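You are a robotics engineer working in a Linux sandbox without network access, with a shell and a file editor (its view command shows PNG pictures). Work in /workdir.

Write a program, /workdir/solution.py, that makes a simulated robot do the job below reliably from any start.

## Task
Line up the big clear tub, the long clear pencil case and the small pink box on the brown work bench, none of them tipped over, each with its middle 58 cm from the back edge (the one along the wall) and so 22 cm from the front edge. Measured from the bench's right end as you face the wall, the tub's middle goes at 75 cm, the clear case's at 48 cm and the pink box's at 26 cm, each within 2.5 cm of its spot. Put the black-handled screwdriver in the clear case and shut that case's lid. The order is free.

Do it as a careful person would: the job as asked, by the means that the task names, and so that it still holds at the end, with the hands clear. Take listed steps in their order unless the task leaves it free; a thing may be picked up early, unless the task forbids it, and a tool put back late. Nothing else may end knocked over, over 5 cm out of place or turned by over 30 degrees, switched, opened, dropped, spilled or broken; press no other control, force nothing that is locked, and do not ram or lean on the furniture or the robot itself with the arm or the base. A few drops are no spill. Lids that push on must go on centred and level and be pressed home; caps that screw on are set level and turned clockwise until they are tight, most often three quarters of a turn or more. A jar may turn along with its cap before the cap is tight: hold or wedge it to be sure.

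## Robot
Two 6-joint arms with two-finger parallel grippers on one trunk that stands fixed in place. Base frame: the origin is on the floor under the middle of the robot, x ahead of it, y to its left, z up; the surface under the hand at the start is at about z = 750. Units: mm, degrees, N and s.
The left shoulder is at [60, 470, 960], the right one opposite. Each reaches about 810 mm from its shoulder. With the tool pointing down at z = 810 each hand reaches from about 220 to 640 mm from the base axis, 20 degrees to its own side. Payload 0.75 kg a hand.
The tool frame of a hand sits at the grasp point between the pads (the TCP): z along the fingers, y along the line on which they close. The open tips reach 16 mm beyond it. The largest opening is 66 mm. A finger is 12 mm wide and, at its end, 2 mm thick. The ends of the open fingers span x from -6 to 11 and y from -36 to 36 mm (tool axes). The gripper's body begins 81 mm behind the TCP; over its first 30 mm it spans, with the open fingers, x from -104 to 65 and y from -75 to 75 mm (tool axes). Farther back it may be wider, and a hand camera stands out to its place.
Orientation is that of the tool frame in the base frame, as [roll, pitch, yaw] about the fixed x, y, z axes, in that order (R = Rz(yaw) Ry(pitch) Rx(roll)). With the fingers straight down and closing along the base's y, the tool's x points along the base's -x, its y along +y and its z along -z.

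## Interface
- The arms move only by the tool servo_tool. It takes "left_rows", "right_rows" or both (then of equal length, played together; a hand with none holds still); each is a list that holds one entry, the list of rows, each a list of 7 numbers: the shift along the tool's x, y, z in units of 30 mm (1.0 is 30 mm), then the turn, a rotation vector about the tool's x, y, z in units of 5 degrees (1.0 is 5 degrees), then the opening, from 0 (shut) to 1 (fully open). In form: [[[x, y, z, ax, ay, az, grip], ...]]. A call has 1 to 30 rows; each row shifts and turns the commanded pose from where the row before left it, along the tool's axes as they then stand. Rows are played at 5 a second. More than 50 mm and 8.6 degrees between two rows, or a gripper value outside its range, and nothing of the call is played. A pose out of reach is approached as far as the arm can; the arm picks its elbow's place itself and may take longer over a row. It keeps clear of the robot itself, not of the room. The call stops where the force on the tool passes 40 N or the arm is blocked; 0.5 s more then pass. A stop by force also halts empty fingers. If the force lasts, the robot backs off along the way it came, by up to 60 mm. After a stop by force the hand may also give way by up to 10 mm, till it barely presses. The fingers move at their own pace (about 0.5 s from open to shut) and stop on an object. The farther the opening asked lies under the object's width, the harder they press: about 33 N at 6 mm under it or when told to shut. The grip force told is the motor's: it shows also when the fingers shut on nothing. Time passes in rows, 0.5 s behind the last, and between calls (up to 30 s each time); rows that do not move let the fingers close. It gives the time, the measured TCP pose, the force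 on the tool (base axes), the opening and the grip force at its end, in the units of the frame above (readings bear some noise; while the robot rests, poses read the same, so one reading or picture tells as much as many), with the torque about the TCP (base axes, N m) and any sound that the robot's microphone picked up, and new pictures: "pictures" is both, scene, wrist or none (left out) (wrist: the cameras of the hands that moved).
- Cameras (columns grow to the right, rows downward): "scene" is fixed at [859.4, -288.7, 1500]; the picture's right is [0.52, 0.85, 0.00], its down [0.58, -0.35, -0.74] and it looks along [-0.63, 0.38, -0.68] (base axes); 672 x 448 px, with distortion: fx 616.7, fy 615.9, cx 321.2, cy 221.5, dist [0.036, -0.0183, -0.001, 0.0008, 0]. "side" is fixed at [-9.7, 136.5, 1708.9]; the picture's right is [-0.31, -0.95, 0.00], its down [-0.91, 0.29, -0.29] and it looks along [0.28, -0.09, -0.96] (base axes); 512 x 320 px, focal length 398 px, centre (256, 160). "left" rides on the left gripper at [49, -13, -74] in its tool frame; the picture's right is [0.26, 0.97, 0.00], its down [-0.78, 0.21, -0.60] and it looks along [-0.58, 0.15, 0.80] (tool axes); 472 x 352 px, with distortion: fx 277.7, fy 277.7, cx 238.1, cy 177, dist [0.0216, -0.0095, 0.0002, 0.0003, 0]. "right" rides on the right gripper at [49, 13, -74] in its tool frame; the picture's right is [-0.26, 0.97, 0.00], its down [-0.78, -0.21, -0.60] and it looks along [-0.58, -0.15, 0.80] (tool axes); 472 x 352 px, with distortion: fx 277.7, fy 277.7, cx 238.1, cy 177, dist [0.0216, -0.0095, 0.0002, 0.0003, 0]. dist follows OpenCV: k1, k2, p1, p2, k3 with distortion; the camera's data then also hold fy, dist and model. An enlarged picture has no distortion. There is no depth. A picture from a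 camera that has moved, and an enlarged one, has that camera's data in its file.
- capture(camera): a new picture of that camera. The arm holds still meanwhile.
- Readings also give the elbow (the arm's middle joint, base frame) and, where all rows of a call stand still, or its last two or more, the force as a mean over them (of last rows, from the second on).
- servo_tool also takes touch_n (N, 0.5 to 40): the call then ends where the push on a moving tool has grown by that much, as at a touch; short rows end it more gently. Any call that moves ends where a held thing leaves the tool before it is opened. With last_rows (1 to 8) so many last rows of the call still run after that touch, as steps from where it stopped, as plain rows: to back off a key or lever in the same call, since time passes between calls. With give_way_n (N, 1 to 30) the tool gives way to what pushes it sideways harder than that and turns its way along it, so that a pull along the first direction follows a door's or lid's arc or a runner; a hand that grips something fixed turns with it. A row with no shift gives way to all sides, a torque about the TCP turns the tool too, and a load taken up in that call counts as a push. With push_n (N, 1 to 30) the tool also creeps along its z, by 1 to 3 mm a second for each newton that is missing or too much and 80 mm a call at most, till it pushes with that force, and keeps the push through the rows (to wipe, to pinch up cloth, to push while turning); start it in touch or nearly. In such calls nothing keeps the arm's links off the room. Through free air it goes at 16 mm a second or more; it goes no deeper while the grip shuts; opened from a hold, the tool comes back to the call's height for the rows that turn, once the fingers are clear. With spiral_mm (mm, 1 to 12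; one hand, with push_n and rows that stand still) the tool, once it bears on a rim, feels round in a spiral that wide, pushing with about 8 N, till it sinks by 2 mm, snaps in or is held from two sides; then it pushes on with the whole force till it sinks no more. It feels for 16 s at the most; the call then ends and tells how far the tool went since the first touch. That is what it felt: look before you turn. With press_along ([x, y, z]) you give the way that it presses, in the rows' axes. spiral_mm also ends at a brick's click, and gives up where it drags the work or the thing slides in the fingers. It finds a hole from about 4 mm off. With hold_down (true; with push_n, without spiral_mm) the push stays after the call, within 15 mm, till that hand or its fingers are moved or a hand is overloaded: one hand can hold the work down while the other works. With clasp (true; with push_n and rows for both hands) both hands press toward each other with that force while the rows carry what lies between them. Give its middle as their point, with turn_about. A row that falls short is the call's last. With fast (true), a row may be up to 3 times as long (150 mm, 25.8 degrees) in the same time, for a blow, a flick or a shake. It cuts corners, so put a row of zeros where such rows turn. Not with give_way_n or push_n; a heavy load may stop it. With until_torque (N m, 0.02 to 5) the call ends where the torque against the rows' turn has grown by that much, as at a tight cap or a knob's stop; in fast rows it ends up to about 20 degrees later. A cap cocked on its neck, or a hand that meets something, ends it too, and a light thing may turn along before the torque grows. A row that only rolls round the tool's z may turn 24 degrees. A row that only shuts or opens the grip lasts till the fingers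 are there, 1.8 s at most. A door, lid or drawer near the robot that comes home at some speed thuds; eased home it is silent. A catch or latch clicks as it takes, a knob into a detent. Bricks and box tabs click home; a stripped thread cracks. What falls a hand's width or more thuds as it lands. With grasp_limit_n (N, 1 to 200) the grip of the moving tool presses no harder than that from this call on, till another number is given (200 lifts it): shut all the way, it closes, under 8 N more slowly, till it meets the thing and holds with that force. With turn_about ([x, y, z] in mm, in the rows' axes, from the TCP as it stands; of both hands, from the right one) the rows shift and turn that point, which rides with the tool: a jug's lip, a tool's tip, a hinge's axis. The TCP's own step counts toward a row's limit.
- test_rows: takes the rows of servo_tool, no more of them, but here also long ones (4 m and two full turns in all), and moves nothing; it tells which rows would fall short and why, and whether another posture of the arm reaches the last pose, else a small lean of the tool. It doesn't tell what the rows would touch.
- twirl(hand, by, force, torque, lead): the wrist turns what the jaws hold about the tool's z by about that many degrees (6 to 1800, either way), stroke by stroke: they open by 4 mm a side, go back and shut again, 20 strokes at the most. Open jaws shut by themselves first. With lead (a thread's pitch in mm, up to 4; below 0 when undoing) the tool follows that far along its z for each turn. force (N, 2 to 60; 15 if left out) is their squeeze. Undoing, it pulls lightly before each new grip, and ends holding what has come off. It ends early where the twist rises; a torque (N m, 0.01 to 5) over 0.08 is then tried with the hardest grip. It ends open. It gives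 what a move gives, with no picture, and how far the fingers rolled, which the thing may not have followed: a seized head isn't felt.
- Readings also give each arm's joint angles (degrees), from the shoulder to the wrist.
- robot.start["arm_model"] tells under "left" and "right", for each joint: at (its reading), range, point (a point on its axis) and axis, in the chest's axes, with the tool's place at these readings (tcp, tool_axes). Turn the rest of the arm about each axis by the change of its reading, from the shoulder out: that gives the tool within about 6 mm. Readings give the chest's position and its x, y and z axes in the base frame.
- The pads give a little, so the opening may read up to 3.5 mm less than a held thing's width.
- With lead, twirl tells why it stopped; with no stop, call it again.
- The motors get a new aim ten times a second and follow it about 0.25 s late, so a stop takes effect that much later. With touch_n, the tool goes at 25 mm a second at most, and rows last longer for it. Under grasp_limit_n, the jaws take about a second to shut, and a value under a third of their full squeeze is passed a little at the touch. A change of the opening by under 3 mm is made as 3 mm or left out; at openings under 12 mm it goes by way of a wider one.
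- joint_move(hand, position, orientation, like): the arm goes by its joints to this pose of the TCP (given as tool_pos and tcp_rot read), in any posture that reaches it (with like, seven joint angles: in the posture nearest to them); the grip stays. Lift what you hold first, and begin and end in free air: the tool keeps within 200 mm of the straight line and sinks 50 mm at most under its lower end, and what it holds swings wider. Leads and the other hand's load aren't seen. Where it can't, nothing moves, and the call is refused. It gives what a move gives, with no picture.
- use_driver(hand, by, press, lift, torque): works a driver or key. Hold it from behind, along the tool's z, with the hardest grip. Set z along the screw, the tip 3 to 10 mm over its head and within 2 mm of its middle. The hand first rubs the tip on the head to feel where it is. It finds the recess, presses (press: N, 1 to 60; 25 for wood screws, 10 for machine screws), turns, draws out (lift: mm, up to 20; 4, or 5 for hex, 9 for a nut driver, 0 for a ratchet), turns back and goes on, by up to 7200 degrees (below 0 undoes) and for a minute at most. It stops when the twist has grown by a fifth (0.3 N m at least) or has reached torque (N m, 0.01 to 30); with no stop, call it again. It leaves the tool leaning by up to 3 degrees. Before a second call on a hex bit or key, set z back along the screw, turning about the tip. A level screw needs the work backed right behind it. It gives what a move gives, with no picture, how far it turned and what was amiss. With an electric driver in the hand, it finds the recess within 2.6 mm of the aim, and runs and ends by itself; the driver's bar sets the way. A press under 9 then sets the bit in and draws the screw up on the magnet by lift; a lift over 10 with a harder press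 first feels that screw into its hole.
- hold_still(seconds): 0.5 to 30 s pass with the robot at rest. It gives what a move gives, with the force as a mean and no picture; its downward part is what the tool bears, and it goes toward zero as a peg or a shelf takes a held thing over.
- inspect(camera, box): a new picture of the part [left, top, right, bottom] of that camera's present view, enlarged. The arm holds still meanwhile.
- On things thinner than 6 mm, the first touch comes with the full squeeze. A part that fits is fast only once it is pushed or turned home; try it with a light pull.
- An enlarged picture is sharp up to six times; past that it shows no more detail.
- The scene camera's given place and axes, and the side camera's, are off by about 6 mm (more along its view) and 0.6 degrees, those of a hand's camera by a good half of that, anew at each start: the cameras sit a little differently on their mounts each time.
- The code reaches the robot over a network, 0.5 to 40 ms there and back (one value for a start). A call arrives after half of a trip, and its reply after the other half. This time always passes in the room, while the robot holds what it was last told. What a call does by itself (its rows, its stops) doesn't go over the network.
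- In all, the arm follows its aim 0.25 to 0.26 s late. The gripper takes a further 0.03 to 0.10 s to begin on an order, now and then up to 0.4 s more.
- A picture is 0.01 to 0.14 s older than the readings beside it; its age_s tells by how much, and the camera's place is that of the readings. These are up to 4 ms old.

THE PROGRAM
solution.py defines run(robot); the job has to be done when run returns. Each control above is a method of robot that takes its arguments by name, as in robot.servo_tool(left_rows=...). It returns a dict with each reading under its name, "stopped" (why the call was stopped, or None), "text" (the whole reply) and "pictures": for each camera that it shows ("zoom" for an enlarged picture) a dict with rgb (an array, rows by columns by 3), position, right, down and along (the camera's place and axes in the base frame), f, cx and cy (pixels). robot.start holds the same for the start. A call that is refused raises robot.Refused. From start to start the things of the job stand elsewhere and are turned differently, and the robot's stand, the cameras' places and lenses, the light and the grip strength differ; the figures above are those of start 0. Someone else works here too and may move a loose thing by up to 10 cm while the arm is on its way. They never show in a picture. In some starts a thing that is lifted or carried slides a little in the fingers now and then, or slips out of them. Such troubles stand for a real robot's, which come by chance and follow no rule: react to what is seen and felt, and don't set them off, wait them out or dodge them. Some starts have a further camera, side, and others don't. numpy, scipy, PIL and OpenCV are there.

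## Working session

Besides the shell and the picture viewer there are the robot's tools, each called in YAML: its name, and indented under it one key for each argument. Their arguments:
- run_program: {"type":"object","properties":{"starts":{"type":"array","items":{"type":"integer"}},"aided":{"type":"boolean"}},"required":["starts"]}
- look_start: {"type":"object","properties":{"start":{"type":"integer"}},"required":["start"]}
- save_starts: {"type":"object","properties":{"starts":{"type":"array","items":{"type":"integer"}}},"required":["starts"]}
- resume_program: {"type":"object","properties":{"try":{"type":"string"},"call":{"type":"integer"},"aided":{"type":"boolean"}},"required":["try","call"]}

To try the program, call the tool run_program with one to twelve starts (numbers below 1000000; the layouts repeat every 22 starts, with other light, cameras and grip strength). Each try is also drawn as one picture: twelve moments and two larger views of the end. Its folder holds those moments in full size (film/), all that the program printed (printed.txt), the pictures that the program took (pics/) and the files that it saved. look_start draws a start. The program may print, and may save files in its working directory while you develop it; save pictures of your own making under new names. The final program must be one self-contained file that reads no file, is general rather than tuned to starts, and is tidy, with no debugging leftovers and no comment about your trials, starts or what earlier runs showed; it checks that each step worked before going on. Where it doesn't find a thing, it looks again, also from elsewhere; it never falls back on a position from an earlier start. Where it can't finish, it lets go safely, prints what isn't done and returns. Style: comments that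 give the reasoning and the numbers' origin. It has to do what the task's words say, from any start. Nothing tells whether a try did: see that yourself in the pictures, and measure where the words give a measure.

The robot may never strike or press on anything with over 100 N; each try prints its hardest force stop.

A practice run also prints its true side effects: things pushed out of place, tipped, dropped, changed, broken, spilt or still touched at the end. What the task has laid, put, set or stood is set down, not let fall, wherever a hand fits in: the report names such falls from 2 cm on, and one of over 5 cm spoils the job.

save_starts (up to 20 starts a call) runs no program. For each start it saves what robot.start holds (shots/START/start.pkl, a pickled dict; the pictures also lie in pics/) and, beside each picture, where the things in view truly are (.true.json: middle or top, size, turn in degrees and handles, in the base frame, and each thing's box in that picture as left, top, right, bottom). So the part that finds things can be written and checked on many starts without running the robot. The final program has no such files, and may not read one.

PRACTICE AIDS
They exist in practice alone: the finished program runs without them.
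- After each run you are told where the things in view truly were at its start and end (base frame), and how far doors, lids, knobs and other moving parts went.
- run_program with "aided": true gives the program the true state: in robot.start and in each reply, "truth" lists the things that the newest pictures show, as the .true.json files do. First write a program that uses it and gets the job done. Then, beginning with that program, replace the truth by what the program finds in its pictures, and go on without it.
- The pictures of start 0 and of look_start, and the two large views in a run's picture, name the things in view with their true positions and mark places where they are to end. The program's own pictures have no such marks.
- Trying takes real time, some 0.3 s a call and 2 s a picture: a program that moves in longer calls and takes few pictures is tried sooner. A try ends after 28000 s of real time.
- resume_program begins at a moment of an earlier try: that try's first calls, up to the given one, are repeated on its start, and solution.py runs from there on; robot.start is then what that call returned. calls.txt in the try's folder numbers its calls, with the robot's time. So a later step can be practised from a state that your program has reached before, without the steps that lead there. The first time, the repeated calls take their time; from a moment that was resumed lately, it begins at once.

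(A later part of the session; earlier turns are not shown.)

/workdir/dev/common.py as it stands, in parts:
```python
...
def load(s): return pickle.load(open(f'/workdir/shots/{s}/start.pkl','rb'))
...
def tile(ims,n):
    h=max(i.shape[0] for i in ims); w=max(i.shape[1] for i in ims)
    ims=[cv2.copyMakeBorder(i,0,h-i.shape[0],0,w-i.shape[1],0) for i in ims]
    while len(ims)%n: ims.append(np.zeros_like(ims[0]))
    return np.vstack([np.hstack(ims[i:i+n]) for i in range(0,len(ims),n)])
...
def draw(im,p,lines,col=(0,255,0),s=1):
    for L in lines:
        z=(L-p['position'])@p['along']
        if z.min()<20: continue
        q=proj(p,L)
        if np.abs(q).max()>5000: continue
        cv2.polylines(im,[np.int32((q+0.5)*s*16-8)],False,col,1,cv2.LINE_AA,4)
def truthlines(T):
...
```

```bash
cd /workdir; ls; ls dev runs; cat dev/vis0.py
```

```text
dev
pics
runs
shots
solution.py
start0
dev:
__pycache__
a.jpg
a.png
a1.jpg
a11.jpg
b.jpg
cal.pkl
common.py
m_left0.jpg
m_left1.jpg
m_right0.jpg
m_right1.jpg
m_scene0.jpg
m_scene1.jpg
m_side0.jpg
m_side1.jpg
mot.py
t1.py
t2.py
vis0.py

runs:
003_start8
004_start2
005_start1
005_start11
005_start6
005_start8
006_start11
007_start0
008_start10
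008_start12
008_start16
008_start17
008_start2
008_start20
008_start3
008_start32
008_start39
008_start4
008_start7
008_start9
import cv2, numpy as np
from scipy.spatial.transform import Rotation
TABLE=750.
def turn(v): return cv2.Rodrigues(np.radians(np.asarray(v,float)))[0]
def rounded(a,b,r,z):
    t=np.radians(np.arange(4)[:,None]*90+np.linspace(0,90,4)).ravel()
    sx=np.repeat([1,-1,-1,1],4); sy=np.repeat([1,1,-1,-1],4)
    return np.c_[sx*(a-r)+r*np.cos(t),sy*(b-r)+r*np.sin(t),np.full(16,z)]
def squircle(a,n,z):
    t=np.radians(np.arange(0,360,7.5)); r=a/(np.abs(np.cos(t))**n+np.abs(np.sin(t))**n)**(1/n)
    return np.c_[r*np.cos(t),r*np.sin(t),np.full(len(t),z)]
def along(P,step,closed=True):
    if closed: P=np.vstack([P,P[:1]])
    d=np.diff(P,axis=0); L=np.linalg.norm(d,axis=1); s=np.r_[0,np.cumsum(L)]
    at=np.arange(step/2,s[-1],step); i=np.searchsorted(s,at)-1
    T=d[i]/L[i,None]
    return P[i]+T*(at-s[i])[:,None],T
class Shape:
    def __init__(s,parts,ridges,tint,contrast,step=5,edges=()):
        s.parts,s.ridges,s.tint,s.contrast,s.step,s.edges=parts,ridges,tint,contrast,step,edges
PALE=(-0.7,0,1); DARK=(-1,0,0.6)
def box(w,l,h,t,ang,hx=0.5,hz=0.,r=6.5,ri=0.8):
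    body=np.vstack([rounded(w/2,l/2,r,0.7),rounded(w/2,l/2,r,h)])
    hinge=np.array([w/2+hx,0,h+hz])
    lid=np.vstack([rounded(w/2,l/2,r,h),rounded(w/2,l/2,r,h+t)])
    lid=(lid-hinge)@turn([0,ang,0]).T+hinge
    return Shape([body,lid],[along(rounded(w/2-ri,l/2-ri,r-ri,h),5)],PALE,0.08)
def tub(a=108.5,n=3.3,sk=7,b=82,nb=3.3,zb=2):
    return Shape([np.vstack([squircle(a,n,104),squircle(a,n,104-sk)]),np.vstack([squircle(a-6,n,104-sk),squircle(b,nb,zb)])],[],PALE,0.05,8)
def driver():
    t=np.radians(np.arange(0,360,30))
    H=np.vstack([np.c_[np.full(12,x),r*np.cos(t),8+r*np.sin(t)] for x,r in ((-67,5),(-62,8.3),(-35,9),(4,7.8),(10,3))])
    return Shape([H],[along(np.array([[13,0,8.],[65,0,8]]),3,False)],DARK,0.2,3)
class View:
    def __init__(s,pic,pivot=None):
        s.rgb=pic['rgb']; s.eye=np.array(pic['position'],float)
        s.axes=Rotation.from_matrix(np.array([pic['right'],pic['down'],pic['along']])).as_matrix()
        s.f=np.array([pic['f'],pic.get('fy',pic['f'])]); s.c=np.array([pic['cx'],pic['cy']]); s.dist=pic.get('dist')
        s.pivot=s.eye if pivot is None else np.array(pivot,float)
        s.logs=np.log(cv2.GaussianBlur(s.rgb.astype(np.float32),(0,0),0.7)+8); s.ch={}
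        s.clear=np.zeros(s.rgb.shape[:2],np.uint8); s.clear[3:-3,3:-3]=1
    def channel(s,tint):
        if tint not in s.ch: s.ch[tint]=s.logs@np.float32(tint)
        return s.ch[tint]
    def local(s,P,err): return ((P-s.pivot-err[3:])@turn(err[:3])+s.pivot-s.eye)@s.axes.T
    def pixels(s,P,err):
        d=s.local(P,err); q=d[...,:2]/np.maximum(d[...,2:],1)
        if s.dist is not None:
            r2=np.minimum((q*q).sum(-1,keepdims=True),1.5); q=q*(1+s.dist[0]*r2+s.dist[1]*r2*r2)
        return q*s.f+s.c
def place(P,pose): return P@turn([0,0,pose[2]]).T+[pose[0],pose[1],TABLE]
def outline(v,sh,pose,err):
    see=lambda P:v.pixels(place(P,pose),err)
    hulls=[]
    for part in sh.parts:
        q=see(part); i=cv2.convexHull(np.float32(q),clockwise=True,returnPoints=False).ravel(); hulls.append((part[i],q[i]))
    Ps,Ts,Ks=[],[],[]
    for k,(P,_) in enumerate(hulls):
        P,T=along(P,sh.step); q=see(P); keep=np.ones(len(P),bool)
        for j,(_,h) in enumerate(hulls):
            if j!=k:
                e=np.roll(h,-1,0)-h; n=np.c_[-e[:,1],e[:,0]]/np.maximum(np.hypot(*e.T),1e-9)[:,None]
                keep&=(q@n.T-(h*n).sum(1)).max(1)>2
        Ps.append(P[keep]);Ts.append(T[keep]);Ks.append(np.zeros(keep.sum(),bool))
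    for P,T in sh.edges: Ps.append(P);Ts.append(T);Ks.append(np.zeros(len(P),bool))
    for P,T in sh.ridges: Ps.append(P);Ts.append(T);Ks.append(np.ones(len(P),bool))
    P,T,K=np.vstack(Ps),np.vstack(Ts),np.concatenate(Ks)
    q=see(P); t=see(P+T)-q; t/=np.maximum(np.hypot(*t.T),1e-9)[:,None]
    return P,q,np.c_[-t[:,1],t[:,0]],K
def evidence(v,sh,pose,err,reach):
    P,q,n,K=outline(v,sh,pose,err)
    H,W=v.clear.shape; iq=np.clip(np.round(q),0,[W-1,H-1]).astype(int); ok=v.clear[iq[:,1],iq[:,0]]>0
    total=len(P); P,q,n,K=P[ok],q[ok],n[ok],K[ok]
    if len(P)<8: return None
    ppm=v.f[0]/np.median(v.local(place(P,pose),err)[:,2]); d=int(np.clip(round(1.6*ppm),2,5))
    s=np.arange(-reach-d,reach+d+1); t=np.c_[n[:,1],-n[:,0]]
    g=np.float32(q[:,None,None]+s[:,None,None]*n[:,None,None]+np.array([-2,0,2])[:,None]*t[:,None,None])
    pr=cv2.remap(v.channel(sh.tint),g.reshape(len(P),-1,2),None,cv2.INTER_LINEAR,borderMode=cv2.BORDER_REPLICATE).reshape(len(P),len(s),3).mean(2)
    m=2*reach+1; at=lambda k:pr[:,d+k:d+k+m]
    step=at(-1)-at(1); ridge=at(0)-0.75*np.maximum(at(-d),at(d))-0.25*np.minimum(at(-d),at(d))
    r=np.maximum(np.where(K[:,None],ridge,step),0)
    return P,q,n,K,r,total
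def match(v,sh,pose,err,reach):
    e=evidence(v,sh,pose,err,reach+1)
    if e is None: return None
    P,q,n,K,r,total=e
    peak=(r[:,1:-1]>=r[:,:-2])&(r[:,1:-1]>=r[:,2:]); s=np.arange(-reach,reach+1)
    g=r[:,1:-1]**2; g=g/(g+sh.contrast**2)*peak*np.exp(-(s/reach)**2)
    i=g.argmax(1); k=np.arange(len(P)); a,b,c=r[k,i],r[k,i+1],r[k,i+2]
    off=s[i]+np.clip(0.5*(a-c)/np.minimum(a-2*b+c,-1e-6),-.5,.5)
    w=g[k,i]
    return dict(P=P,n=n,at=(q*n).sum(1)+off,w=w,off=off,K=K,q=q,total=total,score=(w*np.exp(-(off/1.5)**2/2)/np.exp(-(s[i]/reach)**2)).mean())
def jac(v,m,pose,err):
    x=np.r_[pose,err]; f=lambda x:(v.pixels(place(m['P'],x[:3]),x[3:])*m['n']).sum(1)
    f0=f(x); J=np.array([(f(x+d)-f0)/0.05 for d in np.eye(9)*0.05]).T
    return J,m['at']-f0
def align(v,sh,pose,err,sig,mean=None,sched=(12,9,7,5,4,3,3,3)):
    x=np.r_[pose,err].astype(float); x0=x.copy() if mean is None else mean; sig=np.array(sig,float)
    for reach in sched:
        m=match(v,sh,x[:3],x[3:],reach)
        if m is None: return x,None
        J,r=jac(v,m,x[:3],x[3:]); dx=np.zeros(9)
        for _ in range(3):
            w=m['w']/(1+((r-J@dx)/(reach/3))**2)/(reach/2)**2
            A=(J.T*w)@J+np.diag(sig**-2); dx=np.linalg.solve(A,(J.T*w)@r+(x0-x)/sig**2)
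        x+=dx
    return x,match(v,sh,x[:3],x[3:],3)
def show(v,sh,x,m=None,im=None,s=1):
    if im is None: im=cv2.resize(cv2.convertScaleAbs(v.rgb[:,:,::-1].copy(),alpha=1.2),None,fx=s,fy=s,interpolation=cv2.INTER_CUBIC)
    m=match(v,sh,x[:3],x[3:],3)
    if m is None: return im
    for q,w,o,k in zip(m['q'],m['w'],m['off'],m['K']):
        good=w>0.4 and abs(o)<1.5
        cv2.circle(im,tuple(np.int32(((q+.5)*s-.5)*8)),8,((255,128,0) if k else (0,255,0)) if good else (0,0,255),-1,cv2.LINE_AA,3)
    return im
```

```bash
cd /workdir; cat dev/mot.py; cat dev/common.py; cat dev/t1.py; cat solution.py
```

```text
import numpy as np, pickle
from scipy.spatial.transform import Rotation as Rot
def Rof(r): return Rot.from_euler('xyz',r,degrees=True).as_matrix()
def att(heading,tilt=0,lean=0):
    # lean: about the heading axis
    return Rot.from_euler('ZXY',[heading,lean,-tilt],degrees=True).as_matrix()@np.diag([-1.,1,-1])
class Bot:
    def __init__(s,robot):
        s.r=robot; s.last=robot.start; s.grip={'left':1.,'right':1.}; s.T={}; s.log=[]; s.upd(robot.start)
    def upd(s,r):
        if 'left_tool_pos' in r: s.last=r
        for t in r.get('truth',[]): s.T[t['name']+('_top' if 'top' in t else '')]=t
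        return r
    def pose(s,h): return np.array(s.last[h+'_tool_pos']),Rof(s.last[h+'_tcp_rot'])
    def rows(s,h,p1,R1,grip=None,step=35,astep=7):
        p0,R0=s.pose(h); p1=np.array(p1,float)
        rv=Rot.from_matrix(R0.T@R1).as_rotvec(degrees=True)
        n=int(max(1,np.ceil(np.linalg.norm(p1-p0)/step),np.ceil(np.linalg.norm(rv)/astep)))
        if grip is not None: s.grip[h]=grip/66
        out=[]
        for i in range(n):
            R=R0@Rot.from_rotvec(rv*i/n,degrees=True).as_matrix()
            out.append([*map(float,R.T@(p1-p0)/n/30),*map(float,rv/n/5),s.grip[h]])
        return out
    def move(s,h,p,R,grip=None,step=35,fix=0,tag='',**kw):
        rows=s.rows(h,p,R,grip,step)
        while rows:
            r=s.upd(s.r.servo_tool(**{h+'_rows':[rows[:30]]},**kw)); rows=rows[30:]
            if r['stopped']: print('STOP',r['stopped']); break
        for i in range(fix):
            if r['stopped'] or np.linalg.norm(s.pose(h)[0]-p)<1.5: break
            r=s.upd(s.r.servo_tool(**{h+'_rows':[s.rows(h,p,R)]}))
        s.show(h,tag,p)
        return r
    def show(s,h,tag='',p=None):
        r=s.last
        print(f"{r['t']:.1f} {h} {tag}",r[h+'_tool_pos'],'' if p is None else np.round(np.array(r[h+'_tool_pos'])-p,1),r[h+'_tcp_rot'],'F',r[h+'_contact_force'],'gap',r[h+'_finger_gap'],r[h+'_grip_force'],[l for l in r['text'].split('\n') if 'sound' in l or 'heard' in l])
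    def jaws(s,h,gap,**kw):
        s.grip[h]=gap/66
        r=s.upd(s.r.servo_tool(**{h+'_rows':[[[0,0,0,0,0,0,gap/66]]]},**kw)); s.show(h,'jaws'); return r
    def snap(s,cam,tag):
        r=s.upd(s.r.capture(camera=cam))
        s.log.append(dict(tag=tag,cam=cam,pic=r['pictures'][cam],state={k:v for k,v in s.last.items() if k not in('pictures','truth','text')},T=dict(s.T)))
        return r['pictures'][cam]
    def zoom(s,cam,c,w,tag):
        p=s.r.start['pictures'][cam]
        d=np.array(c,float)-p['position']; z=d@p['along']; u=np.array([p['cx']+p['f']*(d@p['right'])/z,p['cy']+p['f']*(d@p['down'])/z])
        k=w*p['f']/z; H,W=p['rgb'].shape[:2]
        box=[max(0,int(u[0]-k)),max(0,int(u[1]-k*H/W)),min(W,int(u[0]+k)),min(H,int(u[1]+k*H/W))]
        try: r=s.upd(s.r.inspect(camera=cam,box=box))
        except s.r.Refused as e: print('ref',e); return
        s.log.append(dict(tag=tag,cam=cam+'_zoom',pic=r['pictures']['zoom'],state={k:v for k,v in s.last.items() if k not in('pictures','truth','text')},T=dict(s.T)))
    def save(s): pickle.dump(s.log,open('log.pkl','wb'))
    def c(s,n): return np.array(s.T[n]['centre'])
import pickle, json, glob, numpy as np
def load(s): return pickle.load(open(f'/workdir/shots/{s}/start.pkl','rb'))
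def truth(s):
    T={}
    for f in sorted(glob.glob(f'/workdir/shots/{s}/pics/*.true.json')):
        for t in json.load(open(f))['things']:
            n=t['name']+('_top' if 'top' in t else '')
            T.setdefault(n,t)
    return T
import cv2
def proj(p,X):
    d=np.asarray(X,float)-p['position']
    z=d@p['along']; x=(d@p['right'])/z; y=(d@p['down'])/z
    if 'dist' in p:
        k1,k2,p1,p2,k3=p['dist']; r2=x*x+y*y; g=1+k1*r2+k2*r2*r2+k3*r2**3
        x,y=x*g+2*p1*x*y+p2*(r2+2*x*x), y*g+p1*(r2+2*y*y)+2*p2*x*y
    return np.stack([p['cx']+p['f']*x,p['cy']+p.get('fy',p['f'])*y],-1)
def rect(p,o,u,v,a,b,s=3,grid=10):
    A,B=np.meshgrid(np.arange(a[0],a[1],1/s),np.arange(b[0],b[1],1/s))
    X=np.array(o,float)+A[...,None]*np.array(u,float)+B[...,None]*np.array(v,float)
    q=proj(p,X).astype(np.float32)
    im=cv2.remap(p['rgb'][:,:,::-1].copy(),q[...,0],q[...,1],cv2.INTER_CUBIC)
    im=cv2.convertScaleAbs(im,alpha=1.4)
    if grid:
        for x in np.arange(np.ceil(a[0]/grid)*grid,a[1],grid):
            for y in np.arange(np.ceil(b[0]/grid)*grid,b[1],grid):
                cv2.circle(im,(int(round((x-a[0])*s)),int(round((y-b[0])*s))),2 if (x%50==0 and y%50==0) else 0,(0,255,0),-1)
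    return im
def tile(ims,n):
    h=max(i.shape[0] for i in ims); w=max(i.shape[1] for i in ims)
    ims=[cv2.copyMakeBorder(i,0,h-i.shape[0],0,w-i.shape[1],0) for i in ims]
    while len(ims)%n: ims.append(np.zeros_like(ims[0]))
    return np.vstack([np.hstack(ims[i:i+n]) for i in range(0,len(ims),n)])
def rrect(a,b,r,n=6):
    P=[]
    for k,(sx,sy) in enumerate([(1,1),(-1,1),(-1,-1),(1,-1)]):
        for t in np.linspace(0,np.pi/2,n)+k*np.pi/2: P.append([sx*(a-r)+r*np.cos(t),sy*(b-r)+r*np.sin(t)])
    P=np.array(P+[P[0]]); 
    return np.vstack([np.linspace(P[i],P[i+1],6,endpoint=False) for i in range(len(P)-1)]+[P[-1:]])
def boxlines(c,w,l,h,ang=115,yaw=0):
    P=rrect(w/2,l/2,6); rim=np.c_[P,np.full(len(P),h)]; bot=np.c_[P,np.zeros(len(P))]
    a=np.radians(ang); d=w/2+1.5-P[:,0]
    lid=np.c_[w/2+1.5-d*np.cos(a),P[:,1],h+d*np.sin(a)]
    cy,sy=np.cos(np.radians(yaw)),np.sin(np.radians(yaw)); R=np.array([[cy,-sy,0],[sy,cy,0],[0,0,1]])
    return [x@R.T+[c[0],c[1],750] for x in (rim,bot,lid)]
def draw(im,p,lines,col=(0,255,0),s=1):
    for L in lines:
        z=(L-p['position'])@p['along']
        if z.min()<20: continue
        q=proj(p,L)
        if np.abs(q).max()>5000: continue
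        cv2.polylines(im,[np.int32((q+0.5)*s*16-8)],False,col,1,cv2.LINE_AA,4)
def truthlines(T):
    out=[]
    c=T['clear pencil case']; out+=boxlines(c['centre'],62.5,193,20,T['clear pencil case lid']['now'],c['yaw']+90)
    c=T['pink box']; out+=boxlines(c['centre'],71,102,22,T['pink box lid']['now'],c['yaw']+90)
    s=T['screwdriver']; a=np.radians(s['yaw']); u=np.array([np.cos(a),np.sin(a),0]); out.append(np.linspace(s['centre']-67*u,s['centre']+67*u,10))
    t=T['storage tub']; a=np.linspace(0,2*np.pi,90); n=3.3; r=108.5/(np.abs(np.cos(a))**n+np.abs(np.sin(a))**n)**(1/n); y=np.radians(t['yaw'])
    out.append(np.c_[t['centre'][0]+r*np.cos(a+y),t['centre'][1]+r*np.sin(a+y),np.full(90,854)])
    b=T['work bench_top']['top']
    for y0 in range(0,900,100): out.append(np.linspace([b[0]-400,b[1]-660+y0,750],[b[0]-400,b[1]-560+y0,750],5))
    for x0 in range(0,800,100): out.append(np.linspace([b[0]-400+x0,b[1]-660,750],[b[0]-300+x0,b[1]-660,750],5))
    return out
import sys; sys.path.insert(0,'/workdir/dev')
from common import *; from vis0 import *
SH={'clear pencil case':box(64,194.5,20,7,115),'pink box':box(72.5,103.5,22,7,115),'storage tub':tub(),'screwdriver':driver()}
def tpose(T,n):
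    t=T[n]; return np.array([t['centre'][0],t['centre'][1],t['yaw']+(90 if n in('clear pencil case','pink box') else 0)])
def multi(v,sh,p,sig):
    best=None
    for dx in (0,-7,7):
        for dy in (0,-7,7):
            x,m=align(v,sh,p,np.r_[0,0,0,dx,dy,0],sig,np.r_[p,np.zeros(6)])
            if m and (best is None or m['score']>best[1]['score']): best=(x,m)
    return best
if __name__=='__main__':
  ims=[]
  for s in (11,6):
    L=pickle.load(open(f'runs/005_start{s}/log.pkl','rb'))
    for e in L:
        if e['cam']=='scene_zoom':
            v=View(e['pic']); n=e['tag']; x,m=multi(v,SH[n],tpose(e['T'],n),[.3,.3,.3,.5,.5,.5,5,5,5])
            print(s,n,np.round(x[3:],2),round(m['score'],2)); 
            im=show(v,SH[n],x,s=1.5); c=np.int32(m['q'].mean(0)*1.5); im=cv2.copyMakeBorder(im,300,300,300,300,0); ims.append(im[c[1]+100:c[1]+500,c[0]+60:c[0]+540])
  cv2.imwrite('dev/a.jpg',tile(ims,4),[1,90])
import sys; sys.path.insert(0,'/workdir/dev')
from mot import *
def run(robot):
    sys.stdout=open('out.txt','w')
    b=Bot(robot)
    b.move('left',[170,620,1100],att(30)); b.move('right',[170,-620,1100],att(-30))
    for cam in ('scene','side'):
        if cam not in robot.start['pictures']: continue
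        b.snap(cam,'park')
        for n,w in (('clear pencil case',200),('pink box',170),('storage tub',260),('screwdriver',150)): b.zoom(cam,b.c(n)+[15,0,15],w,n)
    def at(n,d): return np.r_[b.c(n)[:2],750]+d
    h='right'
    for tag,n,d,R in [('bench1','pink box',[20,-40,310],att(0,-25)),('bench2','pink box',[10,-90,230],att(-20,-20)),('pink1','pink box',[-15,-51,140],att(0,0)),('pink2','pink box',[-5,-51,110],att(0,0))]:
        b.move(h,at(n,d),R,tag=tag,step=45); b.snap(h,tag)
    b.move('right',[300,-450,1000],att(0),step=45)
    h='left'
    a=b.T['screwdriver']['yaw']; a=a-360 if a>100 else a; u=np.array([np.cos(np.radians(a)),np.sin(np.radians(a)),0])
    for tag,n,d,R in [('tub1','storage tub',[-100,20,310],att(0,0)),('tub2','storage tub',[-60,100,220],att(0,0)),('sd1','screwdriver',[20,0,300],att(0,-15)),
                      ('case1','clear pencil case',[-15,60,170],att(0,0)),('case2','clear pencil case',[-5,96,110],att(0,0)),('sd2','screwdriver',-20*u+[0,0,130],att(a,0))]:
        b.move(h,at(n,d),R,tag=tag,step=45); b.snap(h,tag)
    b.save()
```

View /workdir/start0/pics/000_scene.png

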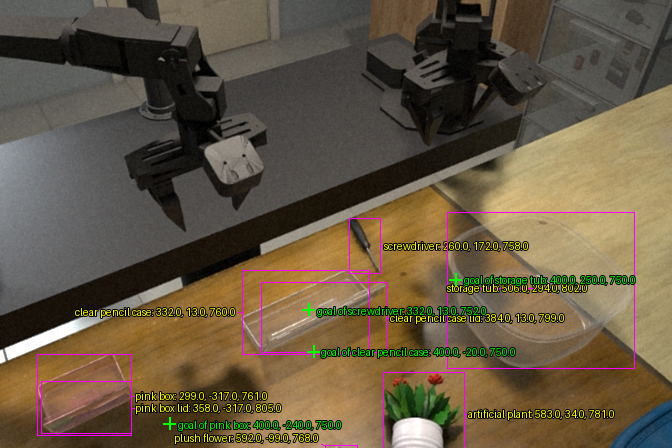

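```bash
cd /workdir; cat > dev/v1.py <<'E'
import sys; sys.path.insert(0,'/workdir/dev')
from common import *
ims=[]
for s in (2,7,16):
    L=pickle.load(open(f'runs/008_start{s}/log.pkl','rb'))
    for e in L:
        if e['cam'] in('left','right') and e['tag'] in ('bench1','bench2','pink2','case2'):
            im=e['pic']['rgb'][:,:,::-1].copy(); draw(im,e['pic'],truthlines(e['T'])); ims.append(im)
cv2.imwrite('dev/a.jpg',tile(ims,4),[1,88])
E
python dev/v1.py; python -c "
import pickle
L=pickle.load(open('/workdir/runs/008_start2/log.pkl','rb'))
for k,v in L[-1]['T'].items(): print(k,{a:b for a,b in v.items() if a not in ('name','box')})
"
```

```text
clear pencil case {'centre': [282.0, -27.0, 760.0], 'size': [194.0, 65.0, 20.0], 'yaw': -90.0, 'tilt': 0, 'foot_top_z': [750.0, 770.0]}
work bench_top {'top': [580.0, 110.0, 750.0], 'size': [1300.0, 780.0], 'yaw': -90.0}
screwdriver {'centre': [273.0, 124.0, 758.0], 'size': [134.0, 19.0, 16.0], 'yaw': -154.0, 'tilt': 0, 'foot_top_z': [750.0, 766.0]}
clear pencil case_top {'top': [283.0, -27.0, 752.0], 'size': [186.0, 56.0], 'yaw': -90.0}
clear pencil case lid {'centre': [335.0, -27.0, 799.0], 'handles': [[345.0, -27.0, 830.0]], 'moves': 'turns', 'axis': [0.0, 1.0, 0.0], 'pivot': [315.0, -27.0, 770.0], 'now': 115.0, 'shut_open': [0.0, 115.0]}
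storage tub {'centre': [516.0, 231.0, 802.0], 'size': [217.0, 217.0, 104.0], 'yaw': -6.0, 'tilt': 0, 'foot_top_z': [750.0, 854.0]}
pink box {'centre': [275.0, -272.0, 761.0], 'size': [103.0, 73.0, 22.0], 'yaw': -90.0, 'tilt': 0, 'foot_top_z': [750.0, 772.0]}
pink box lid {'centre': [334.0, -272.0, 805.0], 'handles': [[345.0, -272.0, 839.0]], 'moves': 'turns', 'axis': [0.0, 1.0, 0.0], 'pivot': [312.0, -272.0, 772.0], 'now': 115.0, 'shut_open': [0.0, 115.0]}
plush flower {'centre': [592.0, -149.0, 768.0], 'corners': [[650.0, -155.0, 769.0], [601.0, -94.0, 769.0], [544.0, -168.0, 768.0], [596.0, -202.0, 765.0]], 'top_z': 786.0}
artificial plant {'centre': [583.0, -16.0, 781.0], 'size': [114.0, 75.0, 114.0], 'yaw': -129.0, 'tilt': 88, 'foot_top_z': [727.0, 834.0]}
striped plush pig {'centre': [684.0, -151.0, 776.0], 'corners': [[709.0, -119.0, 776.0], [679.0, -96.0, 767.0], [660.0, -188.0, 777.0], [690.0, -200.0, 785.0]], 'top_z': 803.0}
drive stick {'centre': [712.0, -204.0, 787.0], 'moves': 'turns', 'axis': [0.69, -0.72, 0.0], 'pivot': [712.0, -204.0, 771.0], 'now': -0.0, 'shut_open': [0.0, 25.0]}
remote control {'centre': [740.0, -171.0, 761.0], 'size': [120.0, 32.0, 23.0], 'yaw': -136.0, 'tilt': 0, 'foot_top_z': [750.0, 773.0]}
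radio car {'centre': [739.0, -347.0, 777.0], 'size': [172.0, 78.0, 48.0], 'yaw': 72.0, 'tilt': 180, 'foot_top_z': [753.0, 801.0]}
front wheels {'centre': [756.0, -297.0, 765.0], 'moves': 'turns', 'axis': [-0.95, 0.31, 0.0], 'pivot': [756.0, -297.0, 765.0], 'now': 0.0, 'shut_open': [0.0, 360.0]}
tub lid {'centre': [830.0, 250.0, 755.0], 'size': [233.0, 233.0, 11.0], 'yaw': -90.0, 'tilt': 0, 'foot_top_z': [750.0, 761.0]}
```

View /workdir/dev/a.jpg

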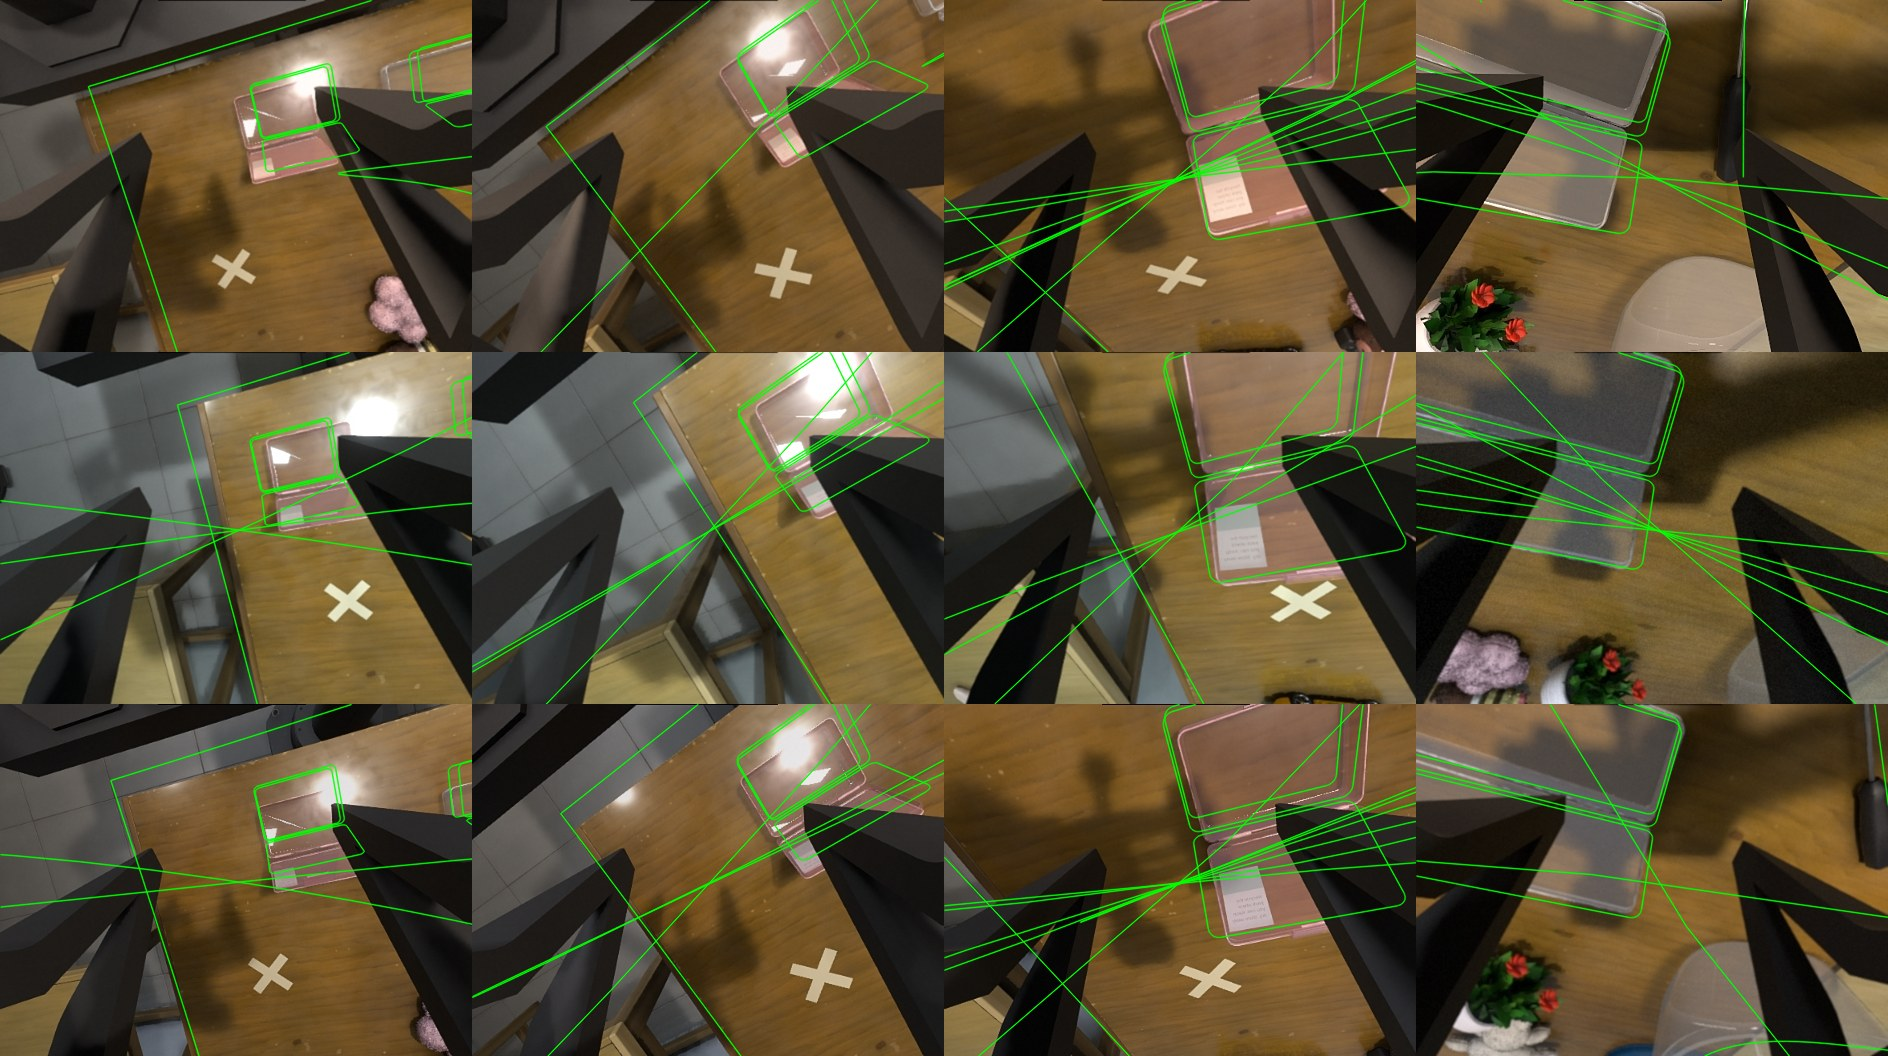

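```bash
cd /workdir; cat > dev/v2.py <<'E'
import sys; sys.path.insert(0,'/workdir/dev')
from common import *
L=pickle.load(open(f'runs/007_start0/log.pkl','rb'))
print([(e['tag'],e['cam'],e['state']['left_finger_gap'],e['state']['right_finger_gap']) for e in L])
ims=[]
for h in('left','right'):
    acc=[]
    for d in sorted(glob.glob('runs/00[58]_start*')):
        L=pickle.load(open(d+'/log.pkl','rb'))
        A=np.array([e['pic']['rgb'].astype(np.float32) for e in L if e['cam']==h])
        acc.append(np.median(A,0))
    m=np.median(acc,0)[:,:,::-1]
    im=cv2.resize(np.uint8(np.clip((m/160)**0.6*255,0,255)),None,fx=2,fy=2,interpolation=cv2.INTER_CUBIC)
    for x in range(0,472,20):
        for y in range(0,352,20): cv2.circle(im,(2*x,2*y),3 if x%100==0 and y%100==0 else 1,(0,255,0),-1)
    ims.append(im)
cv2.imwrite('dev/a.jpg',tile(ims,2),[1,88])
L=pickle.load(open(f'runs/007_start0/log.pkl','rb'))
cv2.imwrite('dev/b.jpg',tile([cv2.convertScaleAbs(e['pic']['rgb'][:,:,::-1].copy(),alpha=1.8) for e in L if 'zoom' in e['cam']][:6],3),[1,88])
E
python dev/v2.py
```

```text
[('park', 'side', 66.0, 66.0), ('park', 'scene', 66.0, 66.0), ('pre', 'left', 40.0, 66.0), ('clear pencil case pre', 'scene_zoom', 40.0, 66.0), ('held', 'left', 0.0, 66.0), ('clear pencil case held', 'scene_zoom', 0.0, 66.0), ('t', 'side', 0.0, 66.0), ('t', 'side', 0.0, 66.0), ('t', 'side', 0.0, 66.0), ('t', 'side', 0.0, 66.0), ('t', 'side', 30.0, 66.0), ('t', 'side', 30.0, 66.0), ('pre', 'right', 30.0, 40.0), ('pink box pre', 'scene_zoom', 30.0, 40.0), ('held', 'right', 30.0, 0.0), ('pink box held', 'scene_zoom', 30.0, 0.0), ('t', 'side', 30.0, 0.0), ('t', 'side', 30.0, 0.0), ('t', 'side', 30.0, 0.0), ('t', 'side', 30.0, 0.0), ('t', 'side', 30.0, 30.0), ('t', 'side', 30.0, 30.0), ('pre', 'left', 45.0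, 30.0), ('sd pre', 'scene_zoom', 45.0, 30.0), ('held', 'left', 0.0, 30.0), ('sd held', 'scene_zoom', 0.0, 30.0), ('t', 'side', 0.0, 30.0), ('t', 'side', 0.0, 30.0), ('lifted', 'left', 0.0, 30.0), ('t', 'side', 0.0, 30.0), ('over', 'left', 0.0, 30.0), ('sd over', 'scene_zoom', 0.0, 30.0), ('t', 'side', 0.0, 30.0), ('t', 'side', 26.0, 30.0), ('sd in', 'scene_zoom', 26.0, 30.0), ('in', 'left', 26.0, 30.0), ('t', 'side', 26.0, 30.0), ('out', 'left', 26.0, 30.0)]
```

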